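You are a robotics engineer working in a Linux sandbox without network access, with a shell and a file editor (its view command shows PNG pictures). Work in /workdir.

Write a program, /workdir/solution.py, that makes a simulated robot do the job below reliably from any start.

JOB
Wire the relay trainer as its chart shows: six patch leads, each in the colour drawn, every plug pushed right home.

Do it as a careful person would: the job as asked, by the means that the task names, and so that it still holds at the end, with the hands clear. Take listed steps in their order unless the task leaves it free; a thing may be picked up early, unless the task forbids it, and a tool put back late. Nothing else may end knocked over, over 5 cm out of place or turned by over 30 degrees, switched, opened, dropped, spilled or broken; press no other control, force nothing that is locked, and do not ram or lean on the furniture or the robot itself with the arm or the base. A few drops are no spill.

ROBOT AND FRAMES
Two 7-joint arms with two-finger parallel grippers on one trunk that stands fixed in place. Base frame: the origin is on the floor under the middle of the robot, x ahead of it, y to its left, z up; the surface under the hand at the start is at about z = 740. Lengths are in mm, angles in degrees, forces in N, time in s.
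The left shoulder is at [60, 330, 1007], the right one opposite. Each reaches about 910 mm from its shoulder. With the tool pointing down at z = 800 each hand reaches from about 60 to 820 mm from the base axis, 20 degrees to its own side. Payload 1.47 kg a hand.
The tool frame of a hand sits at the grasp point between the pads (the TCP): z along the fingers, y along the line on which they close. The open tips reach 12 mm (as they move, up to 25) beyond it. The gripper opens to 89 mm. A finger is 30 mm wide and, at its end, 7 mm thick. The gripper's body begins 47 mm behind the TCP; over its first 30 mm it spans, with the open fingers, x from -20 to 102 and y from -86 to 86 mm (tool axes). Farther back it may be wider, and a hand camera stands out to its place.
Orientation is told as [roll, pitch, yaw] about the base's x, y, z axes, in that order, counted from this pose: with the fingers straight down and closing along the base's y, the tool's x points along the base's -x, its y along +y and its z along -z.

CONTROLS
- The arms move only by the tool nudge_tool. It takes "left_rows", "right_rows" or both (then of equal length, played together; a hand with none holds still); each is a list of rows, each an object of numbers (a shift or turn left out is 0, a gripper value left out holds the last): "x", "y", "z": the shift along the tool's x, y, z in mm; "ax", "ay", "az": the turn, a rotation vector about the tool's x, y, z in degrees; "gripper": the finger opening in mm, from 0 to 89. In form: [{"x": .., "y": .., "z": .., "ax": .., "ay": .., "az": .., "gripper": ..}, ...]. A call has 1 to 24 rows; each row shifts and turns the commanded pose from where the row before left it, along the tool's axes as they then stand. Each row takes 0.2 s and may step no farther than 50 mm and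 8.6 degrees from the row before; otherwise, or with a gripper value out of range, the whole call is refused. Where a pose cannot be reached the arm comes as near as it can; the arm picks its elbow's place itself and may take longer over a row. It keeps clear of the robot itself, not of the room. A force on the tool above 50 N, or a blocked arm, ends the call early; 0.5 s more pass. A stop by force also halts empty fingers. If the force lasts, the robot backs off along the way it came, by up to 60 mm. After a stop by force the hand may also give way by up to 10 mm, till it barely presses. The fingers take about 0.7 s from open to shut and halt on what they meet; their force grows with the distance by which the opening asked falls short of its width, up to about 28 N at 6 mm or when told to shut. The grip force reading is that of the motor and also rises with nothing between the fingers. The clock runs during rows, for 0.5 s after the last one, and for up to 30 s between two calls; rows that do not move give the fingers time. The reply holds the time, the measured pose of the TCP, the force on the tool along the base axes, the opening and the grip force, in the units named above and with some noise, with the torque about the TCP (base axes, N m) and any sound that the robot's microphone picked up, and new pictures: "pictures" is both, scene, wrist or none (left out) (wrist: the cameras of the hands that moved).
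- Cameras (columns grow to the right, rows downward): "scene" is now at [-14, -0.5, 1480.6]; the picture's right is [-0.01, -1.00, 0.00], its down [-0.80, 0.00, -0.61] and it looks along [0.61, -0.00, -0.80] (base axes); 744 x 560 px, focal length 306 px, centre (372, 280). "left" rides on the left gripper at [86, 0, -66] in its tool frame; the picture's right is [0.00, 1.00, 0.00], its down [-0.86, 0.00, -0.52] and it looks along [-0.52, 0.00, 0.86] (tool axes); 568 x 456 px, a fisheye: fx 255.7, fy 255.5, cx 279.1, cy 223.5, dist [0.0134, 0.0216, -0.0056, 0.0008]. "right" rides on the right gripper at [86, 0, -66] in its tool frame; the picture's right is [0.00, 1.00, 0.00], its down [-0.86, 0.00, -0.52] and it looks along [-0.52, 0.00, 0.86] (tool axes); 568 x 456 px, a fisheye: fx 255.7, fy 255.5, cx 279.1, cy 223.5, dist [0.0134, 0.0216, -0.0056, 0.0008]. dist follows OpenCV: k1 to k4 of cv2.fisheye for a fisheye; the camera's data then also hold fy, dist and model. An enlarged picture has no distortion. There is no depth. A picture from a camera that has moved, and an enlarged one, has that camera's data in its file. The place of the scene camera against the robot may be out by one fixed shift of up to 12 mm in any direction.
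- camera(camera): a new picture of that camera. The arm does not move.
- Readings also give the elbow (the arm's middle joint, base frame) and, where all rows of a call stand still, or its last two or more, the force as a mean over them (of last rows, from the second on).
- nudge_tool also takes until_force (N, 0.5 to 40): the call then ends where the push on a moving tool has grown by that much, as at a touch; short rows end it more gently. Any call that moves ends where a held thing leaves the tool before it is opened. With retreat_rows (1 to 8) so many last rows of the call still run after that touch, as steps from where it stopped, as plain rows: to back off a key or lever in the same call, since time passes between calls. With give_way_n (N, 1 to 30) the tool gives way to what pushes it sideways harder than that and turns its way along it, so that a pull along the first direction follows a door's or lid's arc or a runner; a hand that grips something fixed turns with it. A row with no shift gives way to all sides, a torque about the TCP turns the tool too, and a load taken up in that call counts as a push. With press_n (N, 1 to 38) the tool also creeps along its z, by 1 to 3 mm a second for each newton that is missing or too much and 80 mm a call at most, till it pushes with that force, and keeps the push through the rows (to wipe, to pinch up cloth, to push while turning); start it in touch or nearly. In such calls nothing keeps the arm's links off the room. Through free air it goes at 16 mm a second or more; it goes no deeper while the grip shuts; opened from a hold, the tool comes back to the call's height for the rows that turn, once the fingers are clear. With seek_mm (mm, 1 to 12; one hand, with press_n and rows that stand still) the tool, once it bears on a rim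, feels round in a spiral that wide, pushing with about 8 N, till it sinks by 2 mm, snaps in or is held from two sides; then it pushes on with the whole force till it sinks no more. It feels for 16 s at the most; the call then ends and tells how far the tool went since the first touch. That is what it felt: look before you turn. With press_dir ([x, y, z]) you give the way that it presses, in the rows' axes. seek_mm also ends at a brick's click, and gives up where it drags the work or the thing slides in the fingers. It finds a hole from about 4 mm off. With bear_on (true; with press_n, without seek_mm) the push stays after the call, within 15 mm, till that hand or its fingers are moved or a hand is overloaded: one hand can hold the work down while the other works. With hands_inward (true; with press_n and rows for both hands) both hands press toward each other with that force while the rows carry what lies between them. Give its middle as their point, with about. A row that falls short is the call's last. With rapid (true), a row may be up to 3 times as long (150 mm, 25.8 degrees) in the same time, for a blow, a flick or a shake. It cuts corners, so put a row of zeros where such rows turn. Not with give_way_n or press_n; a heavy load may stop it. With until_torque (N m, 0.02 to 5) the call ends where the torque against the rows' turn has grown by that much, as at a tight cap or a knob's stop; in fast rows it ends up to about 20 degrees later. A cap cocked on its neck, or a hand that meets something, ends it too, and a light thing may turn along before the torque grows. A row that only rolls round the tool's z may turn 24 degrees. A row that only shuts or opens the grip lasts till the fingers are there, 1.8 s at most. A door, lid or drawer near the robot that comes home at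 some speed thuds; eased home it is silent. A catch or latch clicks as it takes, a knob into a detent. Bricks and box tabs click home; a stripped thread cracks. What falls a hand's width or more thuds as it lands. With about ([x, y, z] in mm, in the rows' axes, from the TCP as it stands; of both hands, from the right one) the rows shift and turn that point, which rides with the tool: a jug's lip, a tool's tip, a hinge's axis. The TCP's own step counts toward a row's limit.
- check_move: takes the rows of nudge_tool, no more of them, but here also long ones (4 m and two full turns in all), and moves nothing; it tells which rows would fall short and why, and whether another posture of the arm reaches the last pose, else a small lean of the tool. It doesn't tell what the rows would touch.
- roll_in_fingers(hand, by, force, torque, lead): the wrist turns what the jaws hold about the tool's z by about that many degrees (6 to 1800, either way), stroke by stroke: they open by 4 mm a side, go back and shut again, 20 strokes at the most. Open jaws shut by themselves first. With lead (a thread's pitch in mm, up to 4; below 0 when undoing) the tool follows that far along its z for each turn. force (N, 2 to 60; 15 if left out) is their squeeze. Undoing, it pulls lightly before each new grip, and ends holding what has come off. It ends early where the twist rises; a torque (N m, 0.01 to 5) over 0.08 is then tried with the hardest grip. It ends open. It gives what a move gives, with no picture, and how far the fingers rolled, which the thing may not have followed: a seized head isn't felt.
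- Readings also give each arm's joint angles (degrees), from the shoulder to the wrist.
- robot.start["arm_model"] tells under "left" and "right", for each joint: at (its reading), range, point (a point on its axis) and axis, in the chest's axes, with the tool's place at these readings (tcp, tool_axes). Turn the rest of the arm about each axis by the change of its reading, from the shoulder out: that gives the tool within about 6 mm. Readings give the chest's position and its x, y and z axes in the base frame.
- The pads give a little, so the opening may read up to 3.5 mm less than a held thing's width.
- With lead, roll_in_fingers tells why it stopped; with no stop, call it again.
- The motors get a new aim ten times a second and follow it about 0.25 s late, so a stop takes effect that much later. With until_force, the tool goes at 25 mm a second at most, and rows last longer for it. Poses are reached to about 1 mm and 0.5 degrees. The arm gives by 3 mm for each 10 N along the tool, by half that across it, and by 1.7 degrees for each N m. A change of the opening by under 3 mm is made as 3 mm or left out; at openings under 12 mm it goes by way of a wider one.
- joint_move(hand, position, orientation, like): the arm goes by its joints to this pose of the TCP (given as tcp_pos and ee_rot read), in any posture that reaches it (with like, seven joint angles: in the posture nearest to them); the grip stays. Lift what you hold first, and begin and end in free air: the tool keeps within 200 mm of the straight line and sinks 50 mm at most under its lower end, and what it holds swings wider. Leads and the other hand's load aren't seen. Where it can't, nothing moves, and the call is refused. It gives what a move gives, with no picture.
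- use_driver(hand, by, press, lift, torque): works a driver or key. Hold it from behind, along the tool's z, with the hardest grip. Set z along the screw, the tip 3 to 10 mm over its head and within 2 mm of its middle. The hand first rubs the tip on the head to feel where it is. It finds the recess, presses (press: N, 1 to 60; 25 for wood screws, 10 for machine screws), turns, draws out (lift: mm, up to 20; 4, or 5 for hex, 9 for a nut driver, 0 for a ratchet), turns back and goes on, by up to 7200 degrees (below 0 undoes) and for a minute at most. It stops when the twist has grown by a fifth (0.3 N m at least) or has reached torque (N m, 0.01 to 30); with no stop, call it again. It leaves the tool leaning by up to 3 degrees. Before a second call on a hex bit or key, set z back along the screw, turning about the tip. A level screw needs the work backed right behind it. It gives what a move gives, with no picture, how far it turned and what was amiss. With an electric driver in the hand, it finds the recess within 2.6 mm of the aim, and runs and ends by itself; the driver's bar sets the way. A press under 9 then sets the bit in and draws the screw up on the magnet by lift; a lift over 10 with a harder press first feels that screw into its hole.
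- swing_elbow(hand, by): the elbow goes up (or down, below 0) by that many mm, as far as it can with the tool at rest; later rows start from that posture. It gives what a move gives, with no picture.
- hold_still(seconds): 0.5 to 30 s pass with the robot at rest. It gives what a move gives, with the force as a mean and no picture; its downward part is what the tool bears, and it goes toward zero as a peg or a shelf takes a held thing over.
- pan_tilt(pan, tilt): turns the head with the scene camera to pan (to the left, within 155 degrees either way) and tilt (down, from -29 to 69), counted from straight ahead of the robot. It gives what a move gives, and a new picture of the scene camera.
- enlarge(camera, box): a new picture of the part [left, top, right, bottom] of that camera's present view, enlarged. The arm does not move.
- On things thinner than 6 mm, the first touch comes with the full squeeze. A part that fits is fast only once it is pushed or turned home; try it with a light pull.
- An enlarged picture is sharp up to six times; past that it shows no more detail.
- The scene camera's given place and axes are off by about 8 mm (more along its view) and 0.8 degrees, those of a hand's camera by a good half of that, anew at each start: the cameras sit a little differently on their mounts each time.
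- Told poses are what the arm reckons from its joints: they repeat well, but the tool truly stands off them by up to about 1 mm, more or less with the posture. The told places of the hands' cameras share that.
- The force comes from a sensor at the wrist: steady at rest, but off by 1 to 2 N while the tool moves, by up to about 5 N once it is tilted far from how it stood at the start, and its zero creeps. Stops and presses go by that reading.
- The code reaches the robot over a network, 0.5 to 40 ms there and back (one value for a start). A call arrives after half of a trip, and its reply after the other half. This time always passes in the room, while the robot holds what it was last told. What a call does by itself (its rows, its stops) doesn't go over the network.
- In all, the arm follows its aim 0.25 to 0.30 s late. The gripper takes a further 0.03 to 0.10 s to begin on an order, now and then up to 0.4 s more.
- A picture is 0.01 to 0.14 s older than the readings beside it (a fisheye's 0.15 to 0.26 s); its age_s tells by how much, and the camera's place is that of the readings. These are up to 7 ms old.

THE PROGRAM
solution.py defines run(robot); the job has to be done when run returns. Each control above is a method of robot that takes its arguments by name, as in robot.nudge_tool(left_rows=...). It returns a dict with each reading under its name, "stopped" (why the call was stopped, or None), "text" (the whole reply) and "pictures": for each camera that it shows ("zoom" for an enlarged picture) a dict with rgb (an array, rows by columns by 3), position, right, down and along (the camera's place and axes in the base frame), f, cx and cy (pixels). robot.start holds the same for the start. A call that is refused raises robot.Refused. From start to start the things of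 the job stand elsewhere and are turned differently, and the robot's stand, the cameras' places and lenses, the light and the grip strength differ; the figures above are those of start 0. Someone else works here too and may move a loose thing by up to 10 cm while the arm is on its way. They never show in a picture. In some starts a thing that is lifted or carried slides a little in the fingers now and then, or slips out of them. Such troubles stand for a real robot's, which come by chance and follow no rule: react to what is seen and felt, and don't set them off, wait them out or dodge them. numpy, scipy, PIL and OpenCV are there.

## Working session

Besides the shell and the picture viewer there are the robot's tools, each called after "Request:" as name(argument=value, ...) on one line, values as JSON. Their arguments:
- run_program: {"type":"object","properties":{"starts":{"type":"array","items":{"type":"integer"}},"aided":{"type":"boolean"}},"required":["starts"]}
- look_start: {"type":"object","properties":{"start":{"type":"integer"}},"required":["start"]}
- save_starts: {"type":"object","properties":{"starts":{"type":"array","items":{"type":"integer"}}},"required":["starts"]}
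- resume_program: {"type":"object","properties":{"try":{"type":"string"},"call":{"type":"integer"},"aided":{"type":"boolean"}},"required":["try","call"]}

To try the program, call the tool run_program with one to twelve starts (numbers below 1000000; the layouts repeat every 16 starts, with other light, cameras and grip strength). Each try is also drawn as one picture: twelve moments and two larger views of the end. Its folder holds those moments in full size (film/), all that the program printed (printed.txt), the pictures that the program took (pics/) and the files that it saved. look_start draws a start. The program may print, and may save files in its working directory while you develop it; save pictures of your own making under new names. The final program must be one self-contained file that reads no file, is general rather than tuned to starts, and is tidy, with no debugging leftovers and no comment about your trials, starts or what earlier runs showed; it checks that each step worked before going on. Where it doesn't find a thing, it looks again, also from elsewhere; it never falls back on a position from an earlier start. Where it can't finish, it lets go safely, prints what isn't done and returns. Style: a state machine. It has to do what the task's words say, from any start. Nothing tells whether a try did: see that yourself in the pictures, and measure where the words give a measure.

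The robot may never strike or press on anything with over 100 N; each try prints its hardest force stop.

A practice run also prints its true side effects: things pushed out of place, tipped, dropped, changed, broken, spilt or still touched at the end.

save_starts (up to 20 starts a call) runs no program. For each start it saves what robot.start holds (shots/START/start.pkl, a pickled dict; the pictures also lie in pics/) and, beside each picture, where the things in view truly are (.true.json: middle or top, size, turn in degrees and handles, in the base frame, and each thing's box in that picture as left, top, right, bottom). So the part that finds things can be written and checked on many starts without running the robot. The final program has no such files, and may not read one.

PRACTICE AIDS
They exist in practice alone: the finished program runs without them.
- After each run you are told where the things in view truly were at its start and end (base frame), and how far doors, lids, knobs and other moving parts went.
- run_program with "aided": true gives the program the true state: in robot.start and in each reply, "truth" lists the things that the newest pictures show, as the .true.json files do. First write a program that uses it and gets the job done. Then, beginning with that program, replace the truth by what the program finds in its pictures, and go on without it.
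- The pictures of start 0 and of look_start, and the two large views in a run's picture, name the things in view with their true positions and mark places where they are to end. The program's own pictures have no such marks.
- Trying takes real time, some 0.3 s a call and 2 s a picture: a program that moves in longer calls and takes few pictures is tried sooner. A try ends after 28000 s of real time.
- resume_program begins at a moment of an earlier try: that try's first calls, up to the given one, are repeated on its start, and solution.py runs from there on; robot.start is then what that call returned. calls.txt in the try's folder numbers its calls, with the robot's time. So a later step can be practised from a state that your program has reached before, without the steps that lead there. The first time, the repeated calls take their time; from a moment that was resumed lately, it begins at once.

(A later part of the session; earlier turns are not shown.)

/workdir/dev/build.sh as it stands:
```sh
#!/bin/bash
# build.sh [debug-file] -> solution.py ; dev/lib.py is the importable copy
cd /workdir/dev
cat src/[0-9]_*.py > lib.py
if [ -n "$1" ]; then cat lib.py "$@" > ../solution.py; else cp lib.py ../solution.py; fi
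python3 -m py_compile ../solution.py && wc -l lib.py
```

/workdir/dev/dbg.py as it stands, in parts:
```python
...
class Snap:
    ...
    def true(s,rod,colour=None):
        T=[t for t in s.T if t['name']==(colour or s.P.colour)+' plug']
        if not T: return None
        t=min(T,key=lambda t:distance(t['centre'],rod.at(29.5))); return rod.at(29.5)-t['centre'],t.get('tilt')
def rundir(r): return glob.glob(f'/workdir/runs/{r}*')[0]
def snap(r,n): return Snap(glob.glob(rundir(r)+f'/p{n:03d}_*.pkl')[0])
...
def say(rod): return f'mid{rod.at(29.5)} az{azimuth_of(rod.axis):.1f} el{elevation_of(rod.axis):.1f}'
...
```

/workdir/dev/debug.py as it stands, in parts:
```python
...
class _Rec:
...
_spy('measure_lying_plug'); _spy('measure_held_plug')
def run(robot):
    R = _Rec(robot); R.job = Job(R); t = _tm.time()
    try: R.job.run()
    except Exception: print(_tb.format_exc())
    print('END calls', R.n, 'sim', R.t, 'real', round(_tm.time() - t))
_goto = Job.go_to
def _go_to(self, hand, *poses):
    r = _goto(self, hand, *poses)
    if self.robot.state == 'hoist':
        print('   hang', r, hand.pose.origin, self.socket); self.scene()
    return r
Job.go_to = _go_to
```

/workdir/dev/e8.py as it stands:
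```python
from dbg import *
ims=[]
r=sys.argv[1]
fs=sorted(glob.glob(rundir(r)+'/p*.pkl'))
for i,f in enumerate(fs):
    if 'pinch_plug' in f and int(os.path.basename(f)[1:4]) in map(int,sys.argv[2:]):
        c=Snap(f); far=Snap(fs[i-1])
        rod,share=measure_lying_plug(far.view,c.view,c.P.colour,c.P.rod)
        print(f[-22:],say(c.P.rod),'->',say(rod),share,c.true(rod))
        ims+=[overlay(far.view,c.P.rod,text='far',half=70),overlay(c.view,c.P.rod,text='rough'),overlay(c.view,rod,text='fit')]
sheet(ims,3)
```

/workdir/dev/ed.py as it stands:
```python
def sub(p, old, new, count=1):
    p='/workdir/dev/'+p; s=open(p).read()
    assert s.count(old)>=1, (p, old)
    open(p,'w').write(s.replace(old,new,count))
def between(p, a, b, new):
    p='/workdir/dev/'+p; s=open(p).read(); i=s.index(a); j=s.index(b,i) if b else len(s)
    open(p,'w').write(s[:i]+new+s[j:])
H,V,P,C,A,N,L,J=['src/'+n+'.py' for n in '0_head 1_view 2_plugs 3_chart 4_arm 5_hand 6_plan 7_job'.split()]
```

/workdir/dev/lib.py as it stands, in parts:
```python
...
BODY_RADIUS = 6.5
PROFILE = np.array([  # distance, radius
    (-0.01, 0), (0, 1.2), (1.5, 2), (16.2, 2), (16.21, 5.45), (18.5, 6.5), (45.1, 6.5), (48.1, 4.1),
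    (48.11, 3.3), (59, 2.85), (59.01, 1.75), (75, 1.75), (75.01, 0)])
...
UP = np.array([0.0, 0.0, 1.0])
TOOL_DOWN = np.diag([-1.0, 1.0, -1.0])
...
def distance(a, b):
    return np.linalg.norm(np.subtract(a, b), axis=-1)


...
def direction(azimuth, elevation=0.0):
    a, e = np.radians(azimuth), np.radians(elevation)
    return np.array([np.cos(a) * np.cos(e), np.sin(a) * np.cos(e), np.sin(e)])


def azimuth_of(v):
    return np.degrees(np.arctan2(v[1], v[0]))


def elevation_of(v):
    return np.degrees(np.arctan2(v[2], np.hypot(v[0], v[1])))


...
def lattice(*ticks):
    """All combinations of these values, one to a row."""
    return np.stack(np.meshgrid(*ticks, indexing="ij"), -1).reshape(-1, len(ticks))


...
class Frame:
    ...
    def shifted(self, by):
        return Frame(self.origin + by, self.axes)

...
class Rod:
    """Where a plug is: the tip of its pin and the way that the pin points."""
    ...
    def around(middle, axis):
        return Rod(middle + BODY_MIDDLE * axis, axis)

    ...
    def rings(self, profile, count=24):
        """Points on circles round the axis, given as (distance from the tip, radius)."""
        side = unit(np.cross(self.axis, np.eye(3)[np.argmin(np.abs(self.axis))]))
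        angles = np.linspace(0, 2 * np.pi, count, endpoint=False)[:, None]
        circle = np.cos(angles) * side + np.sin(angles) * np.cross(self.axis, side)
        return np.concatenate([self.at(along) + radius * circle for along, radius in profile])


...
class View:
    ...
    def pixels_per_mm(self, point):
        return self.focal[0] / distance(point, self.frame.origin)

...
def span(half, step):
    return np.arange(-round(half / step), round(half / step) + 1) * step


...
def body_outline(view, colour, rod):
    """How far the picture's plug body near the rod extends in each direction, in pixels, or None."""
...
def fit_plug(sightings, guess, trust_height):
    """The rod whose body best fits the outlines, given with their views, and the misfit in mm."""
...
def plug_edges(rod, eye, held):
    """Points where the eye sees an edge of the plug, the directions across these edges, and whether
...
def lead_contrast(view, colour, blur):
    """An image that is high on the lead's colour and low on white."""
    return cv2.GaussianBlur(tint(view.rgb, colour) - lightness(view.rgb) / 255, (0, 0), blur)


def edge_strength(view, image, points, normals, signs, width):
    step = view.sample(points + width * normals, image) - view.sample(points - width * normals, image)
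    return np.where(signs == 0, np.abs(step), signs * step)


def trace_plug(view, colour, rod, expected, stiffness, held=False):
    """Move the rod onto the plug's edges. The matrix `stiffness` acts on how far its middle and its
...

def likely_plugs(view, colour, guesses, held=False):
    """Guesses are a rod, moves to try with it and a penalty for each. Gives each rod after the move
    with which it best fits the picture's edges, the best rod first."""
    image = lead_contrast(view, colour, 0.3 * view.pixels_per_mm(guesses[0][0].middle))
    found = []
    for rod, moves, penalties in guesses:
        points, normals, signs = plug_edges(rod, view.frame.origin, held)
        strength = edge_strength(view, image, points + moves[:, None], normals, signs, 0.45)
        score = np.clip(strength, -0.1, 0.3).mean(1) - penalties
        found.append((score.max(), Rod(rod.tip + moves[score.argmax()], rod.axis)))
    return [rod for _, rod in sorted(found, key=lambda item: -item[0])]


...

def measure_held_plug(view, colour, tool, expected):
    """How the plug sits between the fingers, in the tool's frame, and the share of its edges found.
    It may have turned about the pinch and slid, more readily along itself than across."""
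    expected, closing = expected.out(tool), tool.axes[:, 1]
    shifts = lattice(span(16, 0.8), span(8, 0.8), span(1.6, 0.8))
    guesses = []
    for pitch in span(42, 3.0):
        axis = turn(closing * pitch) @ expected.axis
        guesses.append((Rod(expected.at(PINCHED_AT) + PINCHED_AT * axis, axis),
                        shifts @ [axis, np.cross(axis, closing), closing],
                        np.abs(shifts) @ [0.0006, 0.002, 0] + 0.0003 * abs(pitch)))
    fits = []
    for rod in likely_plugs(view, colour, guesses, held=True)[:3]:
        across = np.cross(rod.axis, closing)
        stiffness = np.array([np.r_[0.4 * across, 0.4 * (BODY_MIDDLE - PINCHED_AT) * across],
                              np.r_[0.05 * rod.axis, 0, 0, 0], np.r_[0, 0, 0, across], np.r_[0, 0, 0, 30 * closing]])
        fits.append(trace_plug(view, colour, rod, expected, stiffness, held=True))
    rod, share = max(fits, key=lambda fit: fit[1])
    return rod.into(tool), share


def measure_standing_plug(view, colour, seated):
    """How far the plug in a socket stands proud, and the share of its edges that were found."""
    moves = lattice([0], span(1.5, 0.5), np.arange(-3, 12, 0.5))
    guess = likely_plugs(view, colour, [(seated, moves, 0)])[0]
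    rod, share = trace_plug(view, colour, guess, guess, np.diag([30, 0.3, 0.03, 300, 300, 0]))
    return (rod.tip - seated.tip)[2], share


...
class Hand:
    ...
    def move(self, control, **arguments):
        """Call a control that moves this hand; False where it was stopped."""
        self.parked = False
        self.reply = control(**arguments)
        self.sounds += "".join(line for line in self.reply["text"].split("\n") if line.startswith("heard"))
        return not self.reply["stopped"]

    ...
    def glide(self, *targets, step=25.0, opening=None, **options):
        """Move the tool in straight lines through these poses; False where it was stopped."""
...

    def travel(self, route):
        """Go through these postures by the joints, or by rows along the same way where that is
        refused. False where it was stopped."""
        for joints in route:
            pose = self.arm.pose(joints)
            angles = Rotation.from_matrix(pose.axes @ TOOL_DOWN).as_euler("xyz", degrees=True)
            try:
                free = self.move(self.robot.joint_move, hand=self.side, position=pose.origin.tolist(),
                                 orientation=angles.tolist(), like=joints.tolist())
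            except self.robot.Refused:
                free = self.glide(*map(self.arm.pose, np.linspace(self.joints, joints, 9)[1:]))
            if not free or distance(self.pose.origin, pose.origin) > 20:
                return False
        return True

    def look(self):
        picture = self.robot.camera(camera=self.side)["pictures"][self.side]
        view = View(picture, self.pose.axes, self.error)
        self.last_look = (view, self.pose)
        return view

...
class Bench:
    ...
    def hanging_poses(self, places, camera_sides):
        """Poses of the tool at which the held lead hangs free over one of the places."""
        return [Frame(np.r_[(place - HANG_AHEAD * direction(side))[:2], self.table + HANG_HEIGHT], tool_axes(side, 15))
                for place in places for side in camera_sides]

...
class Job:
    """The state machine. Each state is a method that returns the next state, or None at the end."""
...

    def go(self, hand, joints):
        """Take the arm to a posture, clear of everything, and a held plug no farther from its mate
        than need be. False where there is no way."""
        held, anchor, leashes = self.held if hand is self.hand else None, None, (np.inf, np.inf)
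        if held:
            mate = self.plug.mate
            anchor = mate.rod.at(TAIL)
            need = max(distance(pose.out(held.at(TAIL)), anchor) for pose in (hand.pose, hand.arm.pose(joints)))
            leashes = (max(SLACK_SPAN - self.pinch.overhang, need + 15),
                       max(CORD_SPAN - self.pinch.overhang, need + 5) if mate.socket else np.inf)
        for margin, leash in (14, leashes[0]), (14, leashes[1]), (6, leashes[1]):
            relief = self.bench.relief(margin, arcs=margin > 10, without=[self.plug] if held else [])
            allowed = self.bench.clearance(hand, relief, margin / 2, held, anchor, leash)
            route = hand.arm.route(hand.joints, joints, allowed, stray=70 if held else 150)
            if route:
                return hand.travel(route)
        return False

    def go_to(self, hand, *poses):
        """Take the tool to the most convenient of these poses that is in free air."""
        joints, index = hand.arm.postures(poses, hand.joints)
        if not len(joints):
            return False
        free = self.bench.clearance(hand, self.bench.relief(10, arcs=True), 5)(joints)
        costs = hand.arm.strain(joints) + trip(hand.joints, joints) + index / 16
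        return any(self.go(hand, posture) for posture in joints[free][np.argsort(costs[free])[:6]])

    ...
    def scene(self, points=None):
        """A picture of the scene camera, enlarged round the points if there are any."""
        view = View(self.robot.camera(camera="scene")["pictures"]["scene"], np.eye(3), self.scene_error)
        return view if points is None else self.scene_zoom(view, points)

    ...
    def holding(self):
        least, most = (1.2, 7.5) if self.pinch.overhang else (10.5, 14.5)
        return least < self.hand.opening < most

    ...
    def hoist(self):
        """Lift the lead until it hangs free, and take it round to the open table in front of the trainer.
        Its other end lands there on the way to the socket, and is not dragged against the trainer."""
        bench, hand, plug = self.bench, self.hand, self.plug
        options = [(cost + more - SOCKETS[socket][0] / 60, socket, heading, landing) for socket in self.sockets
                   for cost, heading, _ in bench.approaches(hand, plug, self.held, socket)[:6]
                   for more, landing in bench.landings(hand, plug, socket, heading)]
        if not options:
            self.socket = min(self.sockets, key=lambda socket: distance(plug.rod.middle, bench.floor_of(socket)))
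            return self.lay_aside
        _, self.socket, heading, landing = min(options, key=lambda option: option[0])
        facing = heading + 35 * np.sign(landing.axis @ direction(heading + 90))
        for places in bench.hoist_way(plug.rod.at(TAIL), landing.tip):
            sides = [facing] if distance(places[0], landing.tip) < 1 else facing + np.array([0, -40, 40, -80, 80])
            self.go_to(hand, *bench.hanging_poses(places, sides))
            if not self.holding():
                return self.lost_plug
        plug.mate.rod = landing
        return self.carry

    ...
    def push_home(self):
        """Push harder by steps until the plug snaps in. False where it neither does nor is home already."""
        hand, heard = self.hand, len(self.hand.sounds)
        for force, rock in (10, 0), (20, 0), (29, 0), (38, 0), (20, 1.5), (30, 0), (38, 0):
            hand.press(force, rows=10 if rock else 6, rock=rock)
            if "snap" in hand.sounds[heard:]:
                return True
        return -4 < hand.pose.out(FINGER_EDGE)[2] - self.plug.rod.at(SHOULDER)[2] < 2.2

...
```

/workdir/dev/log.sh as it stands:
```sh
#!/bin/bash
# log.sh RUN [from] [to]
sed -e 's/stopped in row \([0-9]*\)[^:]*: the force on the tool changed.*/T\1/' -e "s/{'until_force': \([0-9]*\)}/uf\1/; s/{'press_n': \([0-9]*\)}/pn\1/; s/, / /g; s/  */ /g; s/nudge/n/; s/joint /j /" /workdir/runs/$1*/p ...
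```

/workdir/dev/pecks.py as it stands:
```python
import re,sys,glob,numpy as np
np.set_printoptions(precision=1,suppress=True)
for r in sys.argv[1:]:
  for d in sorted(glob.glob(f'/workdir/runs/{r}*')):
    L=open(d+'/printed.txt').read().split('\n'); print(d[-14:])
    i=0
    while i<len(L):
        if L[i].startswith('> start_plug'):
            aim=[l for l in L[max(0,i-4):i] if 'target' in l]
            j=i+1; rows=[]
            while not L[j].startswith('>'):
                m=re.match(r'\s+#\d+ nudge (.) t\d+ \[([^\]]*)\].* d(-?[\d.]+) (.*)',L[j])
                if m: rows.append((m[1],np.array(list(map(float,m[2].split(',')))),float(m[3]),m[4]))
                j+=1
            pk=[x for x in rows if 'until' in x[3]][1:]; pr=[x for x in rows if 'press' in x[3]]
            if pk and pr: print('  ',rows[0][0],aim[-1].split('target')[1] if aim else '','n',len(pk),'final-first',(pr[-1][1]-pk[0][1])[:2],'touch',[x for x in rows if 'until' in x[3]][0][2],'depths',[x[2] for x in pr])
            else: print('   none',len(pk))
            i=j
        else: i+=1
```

View /workdir/v/m.png

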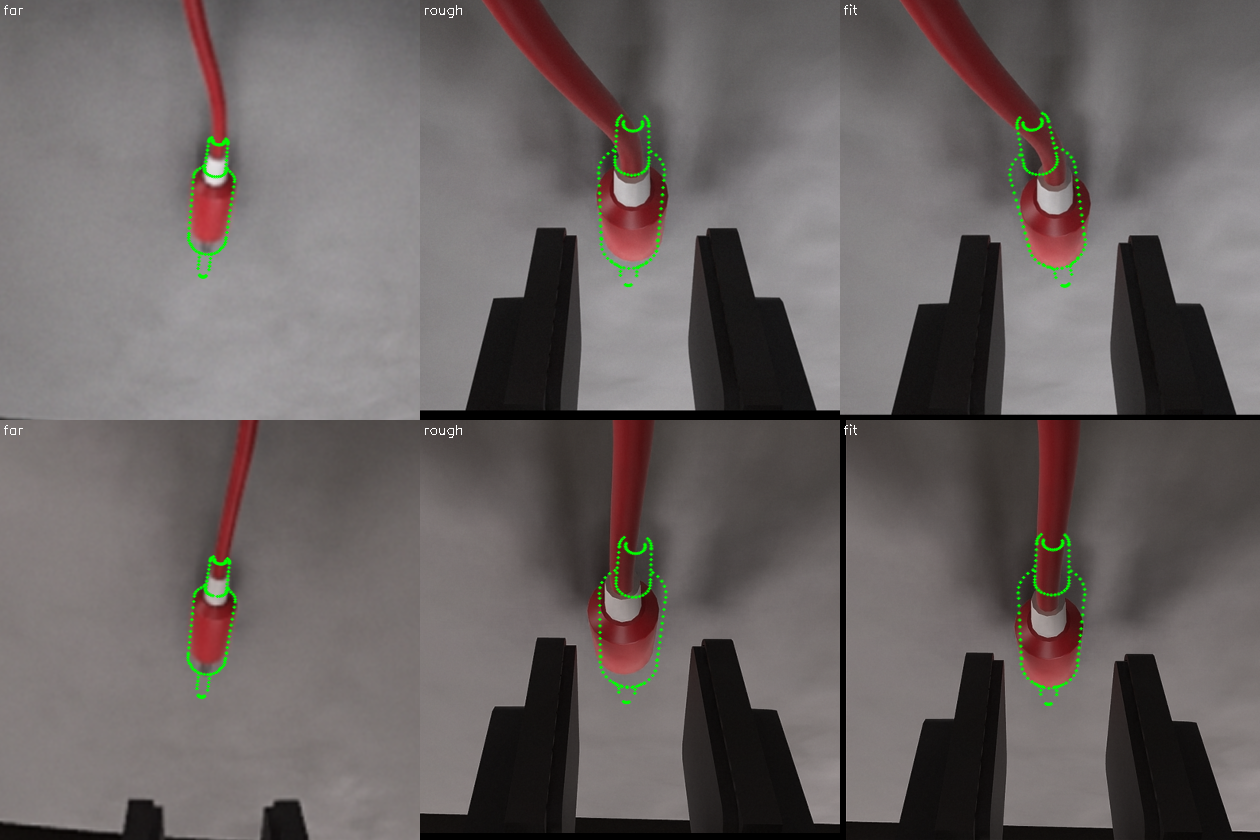

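```bash
cd /workdir/dev; python3 - <<'EOF'
from ed import *
between(P,'def likely_plugs','def measure_held_plug','''def likely_plugs(views, colour, guesses, held=False):
    """Guesses are a rod, moves to try with it and a penalty for each. Gives each rod after the move
    with which it best fits the edges in the views, the best rod first."""
    images = [lead_contrast(view, colour, max(0.3 * view.pixels_per_mm(guesses[0][0].middle), 0.6)) for view in views]
    found = []
    for rod, moves, penalties in guesses:
        score = -penalties
        for view, image in zip(views, images):
            points, normals, signs = plug_edges(rod, view.frame.origin, held)
            width = max(0.45, 0.9 / view.pixels_per_mm(rod.middle))
            strength = edge_strength(view, image, points + moves[:, None], normals, signs, width)
            score = score + np.clip(strength, -0.1, 0.3).mean(1)
        found.append((score.max(), Rod(rod.tip + moves[score.argmax()], rod.axis)))
    return [rod for _, rod in sorted(found, key=lambda item: -item[0])]


def measure_lying_plug(far, close, colour, rough):
    """The plug's place from two views, and the share of its edges that were found. It may lie flat,
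    or rest on its front end with the tail lifted by the cord, or lean on something."""
    moves = lattice(span(12, 1.0), span(12, 1.0), [0])
    guesses = []
    for swing, dip in lattice(span(12, 4.0), range(0, 31, 6)):
        axis = direction(azimuth_of(rough.axis) + swing, -dip)
        lowest = Rod.around(np.zeros(3), axis).rings(PROFILE[1:7])[:, 2].min()
        guesses.append((Rod.around(rough.middle - (BODY_RADIUS + lowest) * UP, axis), moves, 0.0003 * dip))
    fits = []
    for views in [far, close], [close]:
        guess = likely_plugs(views, colour, guesses)[0]
        rod, share = trace_plug(close, colour, guess, guess, np.diag([0.03, 0.03, 2, 1, 1, 30]))
        fits.append((share + 0.04 * len(views), rod, share))
    sightings = [(view, body_outline(view, colour, rough)) for view in (far, close)]
    if all(outline is not None for _, outline in sightings):
        guess = fit_plug(sightings, rough, trust_height=False)[0]
        rod, share = trace_plug(close, colour, guess, guess, np.diag([0.05] * 3 + [1] * 3))
        fits.append((share, rod, share))
    return max(fits, key=lambda fit: fit[0])[1:]


''')
sub(P,'likely_plugs(view, colour, guesses, held=True)','likely_plugs([view], colour, guesses, held=True)')
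sub(P,'likely_plugs(view, colour, [(seated','likely_plugs([view], colour, [(seated')
between(N,'    def travel','    def look','''    def ease(self, route):
        """Go through these postures by rows that start and end gently. False where it was stopped."""
        postures = np.array([self.joints, *route])
        stages = len(route) * (1 - np.cos(np.linspace(0, np.pi, 22)[1:])) / 2
        joints = [np.interp(stages, range(len(postures)), angles) for angles in postures.T]
        return self.glide(*map(self.arm.pose, np.transpose(joints)), step=45)

    def travel(self, route):
        """Go through these postures by the joints, or by rows where that is refused. False where it
        was stopped."""
        for joints in route:
            pose = self.arm.pose(joints)
            angles = Rotation.from_matrix(pose.axes @ TOOL_DOWN).as_euler("xyz", degrees=True)
            try:
                free = self.move(self.robot.joint_move, hand=self.side, position=pose.origin.tolist(),
                                 orientation=angles.tolist(), like=joints.tolist())
            except self.robot.Refused:
                free = self.glide(*map(self.arm.pose, np.linspace(self.joints, joints, 9)[1:]))
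            if not free or distance(self.pose.origin, pose.origin) > 20:
                return False
        return True

''')
sub(J,'def go(self, hand, joints):','def go(self, hand, joints, gently=False):')
sub(J,'                return hand.travel(route)','                return hand.ease(route) if gently else hand.travel(route)')
sub(J,'def go_to(self, hand, *poses):','def go_to(self, hand, *poses, gently=False):')
sub(J,'any(self.go(hand, posture) for','any(self.go(hand, posture, gently) for')
sub(J,'''            self.go_to(hand, *bench.hanging_poses(places, sides))
            if not self.holding():
                return self.lost_plug
        plug.mate.rod = landing
''','''            self.go_to(hand, *bench.hanging_poses(places, sides), gently=True)
            if not self.holding():
                return self.lost_plug
        hand.glide(hand.pose.shifted(-40 * UP), hand.pose.shifted(-110 * UP - 50 * landing.axis), step=16)
        plug.mate.rod = landing
''')
sub(J,'(10, 0), (20, 0), (29, 0), (38, 0), (20','(12, 0), (22, 0), (30, 0), (38, 0), (20')
sub('debug.py','def _go_to(self, hand, *poses):','def _go_to(self, hand, *poses, **k):')
sub('debug.py','_goto(self, hand, *poses)','_goto(self, hand, *poses, **k)')
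sub('debug.py',"self.socket); self.scene()","self.socket, hand.joints.round())")
EOF
./build.sh debug.py; cat > e11.py <<'EOF'
from dbg import *
for r in sys.argv[1:]:
    fs=sorted(glob.glob(rundir(r)+'/p*.pkl'))
    for i,f in enumerate(fs):
        if 'pinch_plug' in f:
            c=Snap(f); far=Snap(fs[i-1]); t=time.time()
            rod,share=measure_lying_plug(far.view,c.view,c.P.colour,c.P.rod); t=time.time()-t
            tr=c.true(rod); ok=tr and np.linalg.norm(tr[0])<30
            if share<0.85 or abs(elevation_of(rod.axis))>2 or ok and (np.abs(tr[0]).max()>2.5 or tr[1]<88): print(f[-30:-15],say(rod),round(share,2),tr if ok else '',round(t,1))
EOF
python3 e11.py 017_start3 017_start5 015_start0 015_start1 015_start5
```

```text
1917 lib.py
017_start3/p071 mid[399.62 118.83 749.71] az-176.8 el-17.6 0.94 (array([-1.38, -1.17, -0.29]), 72) 3.2
017_start3/p078 mid[399.9  119.57 749.69] az-176.8 el-17.6 0.94 (array([-1.1 , -0.43, -0.31]), 72) 3.4
017_start3/p085 mid[399.45 119.14 749.7 ] az-176.8 el-17.6 0.94 (array([-1.55, -0.86, -0.3 ]), 72) 3.6
017_start3/p113 mid[377.46  86.2  747.85] az169.4 el-10.6 0.91 (array([-0.54, -0.8 , -0.15]), 80) 3.1
017_start3/p184 mid[386.19  22.11 749.69] az-175.7 el-17.7 0.94 (array([-0.81,  0.11, -0.31]), 73) 3.2
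017_start3/p191 mid[388.56  22.31 749.57] az-175.6 el-18.1 0.93 (array([ 1.56,  0.31, -0.43]), 73) 3.2
017_start3/p198 mid[387.06  21.58 749.63] az-175.6 el-17.9 0.92 (array([ 0.06, -0.42, -0.37]), 73) 3.2
017_start3/p226 mid[378.4   -4.32 747.73] az169.2 el-11.7 0.9 (array([-0.6 , -0.32, -1.27]), 79) 3.4
015_start0/p173 mid[ 811.88 -175.84  746.85] az69.1 el0.9 0.77 (array([0.88, 4.16, 0.85]), 90) 3.0
015_start0/p312 mid[675.93 240.   747.91] az7.3 el-5.5 0.67 (array([-3.07,  1.  ,  0.91]), 90) 3.0
015_start0/p352 mid[723.72 279.41 746.87] az-93.5 el0.7 0.93 (array([ 1.72, -2.59,  0.87]), 90) 3.1
015_start0/p391 mid[781.53 259.51 746.82] az-2.9 el0.1 0.82 (array([ 0.53,  1.51, -0.18]), 90) 3.0
015_start0/p420 mid[ 468.91 -205.66  746.72] az79.2 el-0.1 0.84  3.1
015_start0/p463 mid[ 534.85 -168.19  747.83] az-168.6 el-6.2 0.43  3.3
015_start0/p471 mid[ 534.74 -168.7   747.86] az-167.1 el-6.1 0.45  3.6
015_start0/p491 mid[ 534.79 -169.21  747.85] az-167.5 el-6.2 0.51  3.4
015_start0/p500 mid[ 535.01 -169.74  747.87] az-169.7 el-5.8 0.77  3.5
015_start0/p535 mid[ 531.45 -166.48  748.91] az-167.6 el-12.0 0.48  3.5
015_start1/p108 mid[569.01 128.77 746.89] az-120.8 el1.1 0.81 (array([ 0.01, -5.23, -0.11]), 90) 3.2
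015_start1/p222 mid[ 496.21 -298.33  746.72] az-53.6 el-0.4 0.46 (array([1.21, 0.67, 0.72]), 90) 3.1
015_start1/p281 mid[ 764.81 -313.65  747.87] az4.5 el-5.6 0.67 (array([-4.19, -1.65,  0.87]), 90) 3.1
015_start1/p311 mid[619.92 172.23 746.82] az-111.0 el0.7 0.81 (array([ 0.92, -4.77, -0.18]), 90) 3.1
015_start1/p368 mid[565.43 169.61 746.79] az23.9 el0.4 0.79 (array([ 3.43, -0.39, -0.21]), 90) 2.9
015_start1/p398 mid[727.01 175.33 746.78] az-116.3 el0.3 0.92 (array([ 1.01, -3.67,  0.78]), 90) 3.1
015_start1/p436 mid[774.79 138.86 746.87] az-2.2 el1.0 0.74 (array([ 6.79, -1.14, -0.13]), 90) 3.0
015_start1/p466 mid[ 512.48 -335.15  746.67] az58.2 el-0.5 0.84  3.0
015_start1/p503 mid[ 614.22 -320.44  746.68] az14.2 el-0.4 0.79  2.9
015_start5/p066 mid[634.6   88.36 750.35] az154.0 el-16.5 0.81 (array([ 1.6 , -1.64,  1.35]), 75) 3.2
015_start5/p081 mid[591.44 177.67 746.1 ] az124.8 el-0.8 0.84 (array([ 0.44, -2.33,  0.1 ]), 90) 3.4
015_start5/p342 mid[738.74 112.85 746.17] az27.2 el-0.6 0.76 (array([-2.26,  0.85,  0.17]), 90) 3.1
015_start5/p411 mid[821.09  99.4  747.33] az3.7 el-5.7 0.72 (array([-3.91,  1.4 ,  0.33]), 90) 3.0
015_start5/p505 mid[ 618.24 -390.68  750.14] az-130.9 el-19.5 0.95 (array([ 0.24,  1.32, -0.86]), 70) 3.2
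```

```bash
cd /workdir/dev; python3 - <<'EOF'
from ed import *
between(P,'    fits = []\n    for views in [far, close], [close]:','    sightings = [(view, body_outline','''    starts = [likely_plugs([far, close], colour, guesses)[0],
              likely_plugs([close], colour, [guess for guess in guesses if guess[2] == 0])[0]]
    fits = []
    for guess in starts:
        rod, share = trace_plug(close, colour, guess, guess, np.diag([0.03, 0.03, 2, 1, 1, 60]))
        fits.append((share + 0.06, rod, share))
''')
EOF
./build.sh debug.py; python3 e11.py 017_start3 015_start0 015_start1 015_start5 | cut -c1-130
```

```text
1918 lib.py
017_start3/p071 mid[399.7  118.86 749.71] az-176.8 el-17.8 0.95 (array([-1.3 , -1.14, -0.29]), 72) 2.4
017_start3/p078 mid[399.95 119.56 749.7 ] az-176.8 el-17.8 0.95 (array([-1.05, -0.44, -0.3 ]), 72) 2.5
017_start3/p085 mid[399.5  119.14 749.71] az-176.8 el-17.7 0.96 (array([-1.5 , -0.86, -0.29]), 72) 2.6
017_start3/p113 mid[378.05  86.15 747.77] az169.2 el-11.7 0.83 (array([ 0.05, -0.85, -0.23]), 80) 2.6
017_start3/p184 mid[386.24  22.14 749.71] az-175.8 el-17.7 0.94 (array([-0.76,  0.14, -0.29]), 73) 2.5
017_start3/p191 mid[388.52  22.31 749.57] az-175.7 el-18.1 0.93 (array([ 1.52,  0.31, -0.43]), 73) 2.7
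017_start3/p198 mid[387.08  21.58 749.63] az-175.6 el-17.9 0.93 (array([ 0.08, -0.42, -0.37]), 73) 2.4
017_start3/p226 mid[378.47  -4.33 747.73] az169.2 el-11.8 0.92 (array([-0.53, -0.33, -1.27]), 79) 2.4
015_start0/p173 mid[ 811.83 -176.12  746.82] az68.8 el0.2 0.76 (array([0.83, 3.88, 0.82]), 90) 2.6
015_start0/p391 mid[781.47 259.54 746.82] az-2.8 el0.1 0.83 (array([ 0.47,  1.54, -0.18]), 90) 2.7
015_start0/p420 mid[ 468.91 -205.64  746.72] az79.2 el-0.1 0.83  2.7
015_start0/p463 mid[ 534.88 -168.16  747.84] az-168.8 el-6.0 0.44  3.1
015_start0/p471 mid[ 536.22 -165.2   758.23] az-162.1 el-28.5 0.49  2.9
015_start0/p491 mid[ 536.68 -164.45  761.54] az-160.8 el-31.5 0.49  2.9
015_start0/p500 mid[ 535.   -169.74  747.86] az-169.6 el-5.9 0.77  2.7
015_start0/p535 mid[ 531.45 -166.48  748.9 ] az-167.5 el-12.0 0.48  2.9
015_start1/p108 mid[569.18 129.04 746.87] az-120.8 el0.4 0.81 (array([ 0.18, -4.96, -0.13]), 90) 2.6
015_start1/p222 mid[ 496.17 -298.56  746.74] az-53.8 el-0.0 0.44 (array([1.17, 0.44, 0.74]), 90) 2.5
015_start1/p252 mid[ 716.88 -356.09  746.75] az114.6 el0.1 0.83 (array([-0.12, -0.09,  0.75]), 90) 2.5
015_start1/p281 mid[ 769.64 -312.73  746.74] az5.1 el0.1 0.8 (array([ 0.64, -0.73, -0.26]), 90) 2.5
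015_start1/p311 mid[620.05 172.31 746.83] az-110.9 el0.3 0.77 (array([ 1.05, -4.69, -0.17]), 90) 2.4
015_start1/p368 mid[565.37 169.56 746.8 ] az23.9 el0.2 0.8 (array([ 3.37, -0.44, -0.2 ]), 90) 2.6
015_start1/p398 mid[727.02 175.38 746.79] az-116.4 el0.2 0.92 (array([ 1.02, -3.62,  0.79]), 90) 2.7
015_start1/p436 mid[774.55 138.88 746.82] az-2.0 el0.1 0.64 (array([ 6.55, -1.12, -0.18]), 90) 2.5
015_start1/p503 mid[ 614.28 -320.42  746.68] az14.2 el-0.2 0.77  2.4
015_start5/p066 mid[635.18  88.2  750.29] az153.8 el-17.8 0.67 (array([ 2.18, -1.8 ,  1.29]), 75) 2.6
015_start5/p342 mid[738.82 112.87 746.17] az27.2 el-0.2 0.75 (array([-2.18,  0.87,  0.17]), 90) 2.4
015_start5/p373 mid[774.81 121.34 746.13] az-93.5 el-0.3 0.78 (array([0.81, 1.34, 0.13]), 90) 2.4
015_start5/p505 mid[ 618.03 -391.52  750.21] az-129.5 el-18.1 0.75 (array([ 0.03,  0.48, -0.79]), 70) 2.3
```

```bash
cd /workdir/dev; python3 - <<'EOF'
from ed import *
between(P,'    starts = [likely_plugs','def measure_held_plug','''    starts = [likely_plugs([far, close], colour, guesses)[0],
              likely_plugs([close], colour, [guess for guess in guesses if guess[2] == 0])[0]]
    resting = [trace_plug(close, colour, start, start, np.diag([0.03, 0.03, 2, 1, 1, 60])) for start in starts]
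    sightings = [(view, body_outline(view, colour, rough)) for view in (far, close)]
    if all(outline is not None for _, outline in sightings):
        starts.append(fit_plug(sightings, rough, trust_height=False)[0])
    free = [trace_plug(close, colour, start, start, np.diag([0.05] * 3 + [1] * 3)) for start in starts]
    return max([(rod, share + 0.08) for rod, share in resting] + free, key=lambda fit: fit[1])


''')
EOF
./build.sh debug.py; python3 e11.py 017_start3 015_start1 | cut -c1-130; python3 e8.py 015_start1 222 281
```

```text
1914 lib.py
017_start3/p071 mid[399.7  118.86 749.71] az-176.8 el-17.8 1.03 (array([-1.3 , -1.14, -0.29]), 72) 2.1
017_start3/p078 mid[399.95 119.56 749.7 ] az-176.8 el-17.8 1.03 (array([-1.05, -0.44, -0.3 ]), 72) 2.0
017_start3/p085 mid[399.5  119.14 749.71] az-176.8 el-17.7 1.04 (array([-1.5 , -0.86, -0.29]), 72) 1.9
017_start3/p113 mid[377.86  86.12 748.25] az169.4 el-10.3 0.92 (array([-0.14, -0.88,  0.25]), 80) 1.9
017_start3/p184 mid[386.24  22.14 749.71] az-175.8 el-17.7 1.02 (array([-0.76,  0.14, -0.29]), 73) 2.2
017_start3/p191 mid[388.52  22.31 749.57] az-175.7 el-18.1 1.01 (array([ 1.52,  0.31, -0.43]), 73) 2.0
017_start3/p198 mid[387.08  21.58 749.63] az-175.6 el-17.9 1.01 (array([ 0.08, -0.42, -0.37]), 73) 2.0
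017_start3/p226 mid[378.47  -4.33 747.73] az169.2 el-11.8 1.0 (array([-0.53, -0.33, -1.27]), 79) 2.1
015_start1/p108 mid[569.18 129.04 746.87] az-120.8 el0.4 0.89 (array([ 0.18, -4.96, -0.13]), 90) 2.0
015_start1/p222 mid[ 496.17 -298.56  746.74] az-53.8 el-0.0 0.52 (array([1.17, 0.44, 0.74]), 90) 2.0
015_start1/p311 mid[620.05 172.31 746.83] az-110.9 el0.3 0.85 (array([ 1.05, -4.69, -0.17]), 90) 2.1
015_start1/p368 mid[565.37 169.56 746.8 ] az23.9 el0.2 0.88 (array([ 3.37, -0.44, -0.2 ]), 90) 2.1
015_start1/p398 mid[727.02 175.38 746.79] az-116.4 el0.2 1.0 (array([ 1.02, -3.62,  0.79]), 90) 2.0
015_start1/p436 mid[771.17 138.69 749.18] az-2.3 el0.4 0.83 (array([ 3.17, -1.31,  2.18]), 90) 1.9
t1/p222_pinch_plug.pkl mid[ 495.22 -299.5   746.76] az-52.2 el-0.0 -> mid[ 496.17 -298.56  746.74] az-53.8 el-0.0 0.5211764705882352 (array([1.17, 0.44, 0.74]), 90)
t1/p281_pinch_plug.pkl mid[ 769.14 -312.17  746.76] az5.3 el-0.0 -> mid[ 769.64 -312.73  746.74] az5.1 el0.1 0.8831496062992126 (array([ 0.64, -0.73, -0.26]), 90)
```

View /workdir/v/m.png

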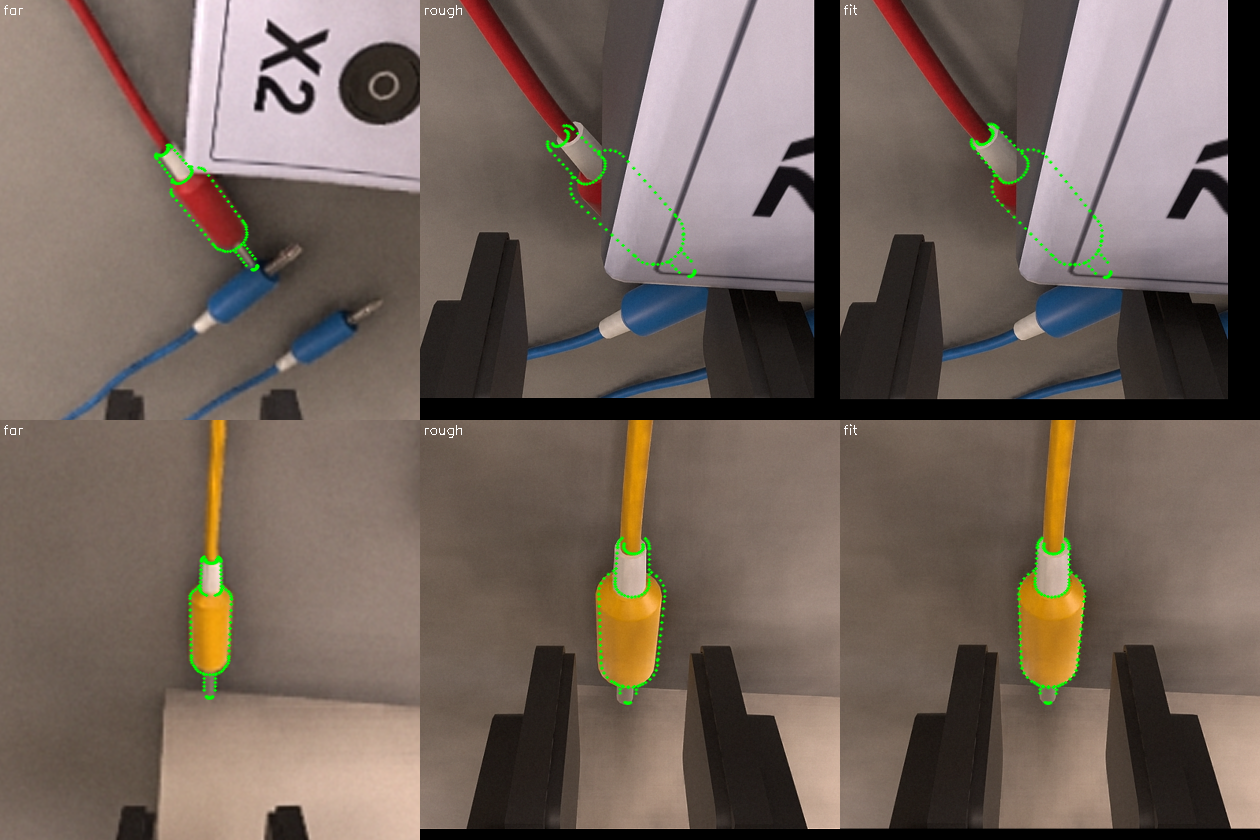

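```bash
cd /workdir/dev; python3 - <<'EOF'
from ed import *
between('debug.py','def run(robot):','_goto = Job.go_to','''def run(robot):
    import contextlib as _cl
    R = _Rec(robot); R.job = Job(R); t = _tm.time()
    with open('log.txt', 'w', buffering=1) as fh, _cl.redirect_stdout(fh):
        try: R.job.run()
        except Exception: print(_tb.format_exc())
        print('END calls', R.n, 'sim', R.t, 'real', round(_tm.time() - t))
    L = open('log.txt').read().split('\\n')
    print('home', sum(p.home for p in R.job.bench.plugs), 'setbacks', sum('!! setback' in l for l in L), [l[:60] for l in L if l.startswith(('Not done', 'Trace', 'Stuck'))])
''')
sub('log.sh','/workdir/runs/$1*/printed.txt','$(ls /workdir/runs/$1/log.txt 2>/dev/null || ls /workdir/runs/$1/printed.txt)')
sub('pecks.py',"d+'/printed.txt'","d+'/log.txt'")
sub('dbg.py',"def rundir(r): return glob.glob(f'/workdir/runs/{r}*')[0]","def rundir(r): return sorted(glob.glob(f'/workdir/runs/{r}*'))[0]")
EOF
cat > brief.sh <<'EOF'
#!/bin/bash
# brief.sh RUN... : trouble only, with line numbers
for r in "$@"; do echo "=== $r"; /workdir/dev/log.sh $r | grep -nE '^> (pinch_cord|lay_aside|lost|search|put_off|return)|!!|home .* False|Stuck|Not done|END|Error|File|limit|blocked|heard|hang False' | grep -v "heard: snap'\]" | cut -c1-${W:-120}; done
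EOF
./build.sh debug.py; df -h /workdir | tail -1; du -sh /workdir/runs
```

```text
1914 lib.py
/dev/vda        252G  2.4G   79G   3% /
893M	/workdir/runs
```

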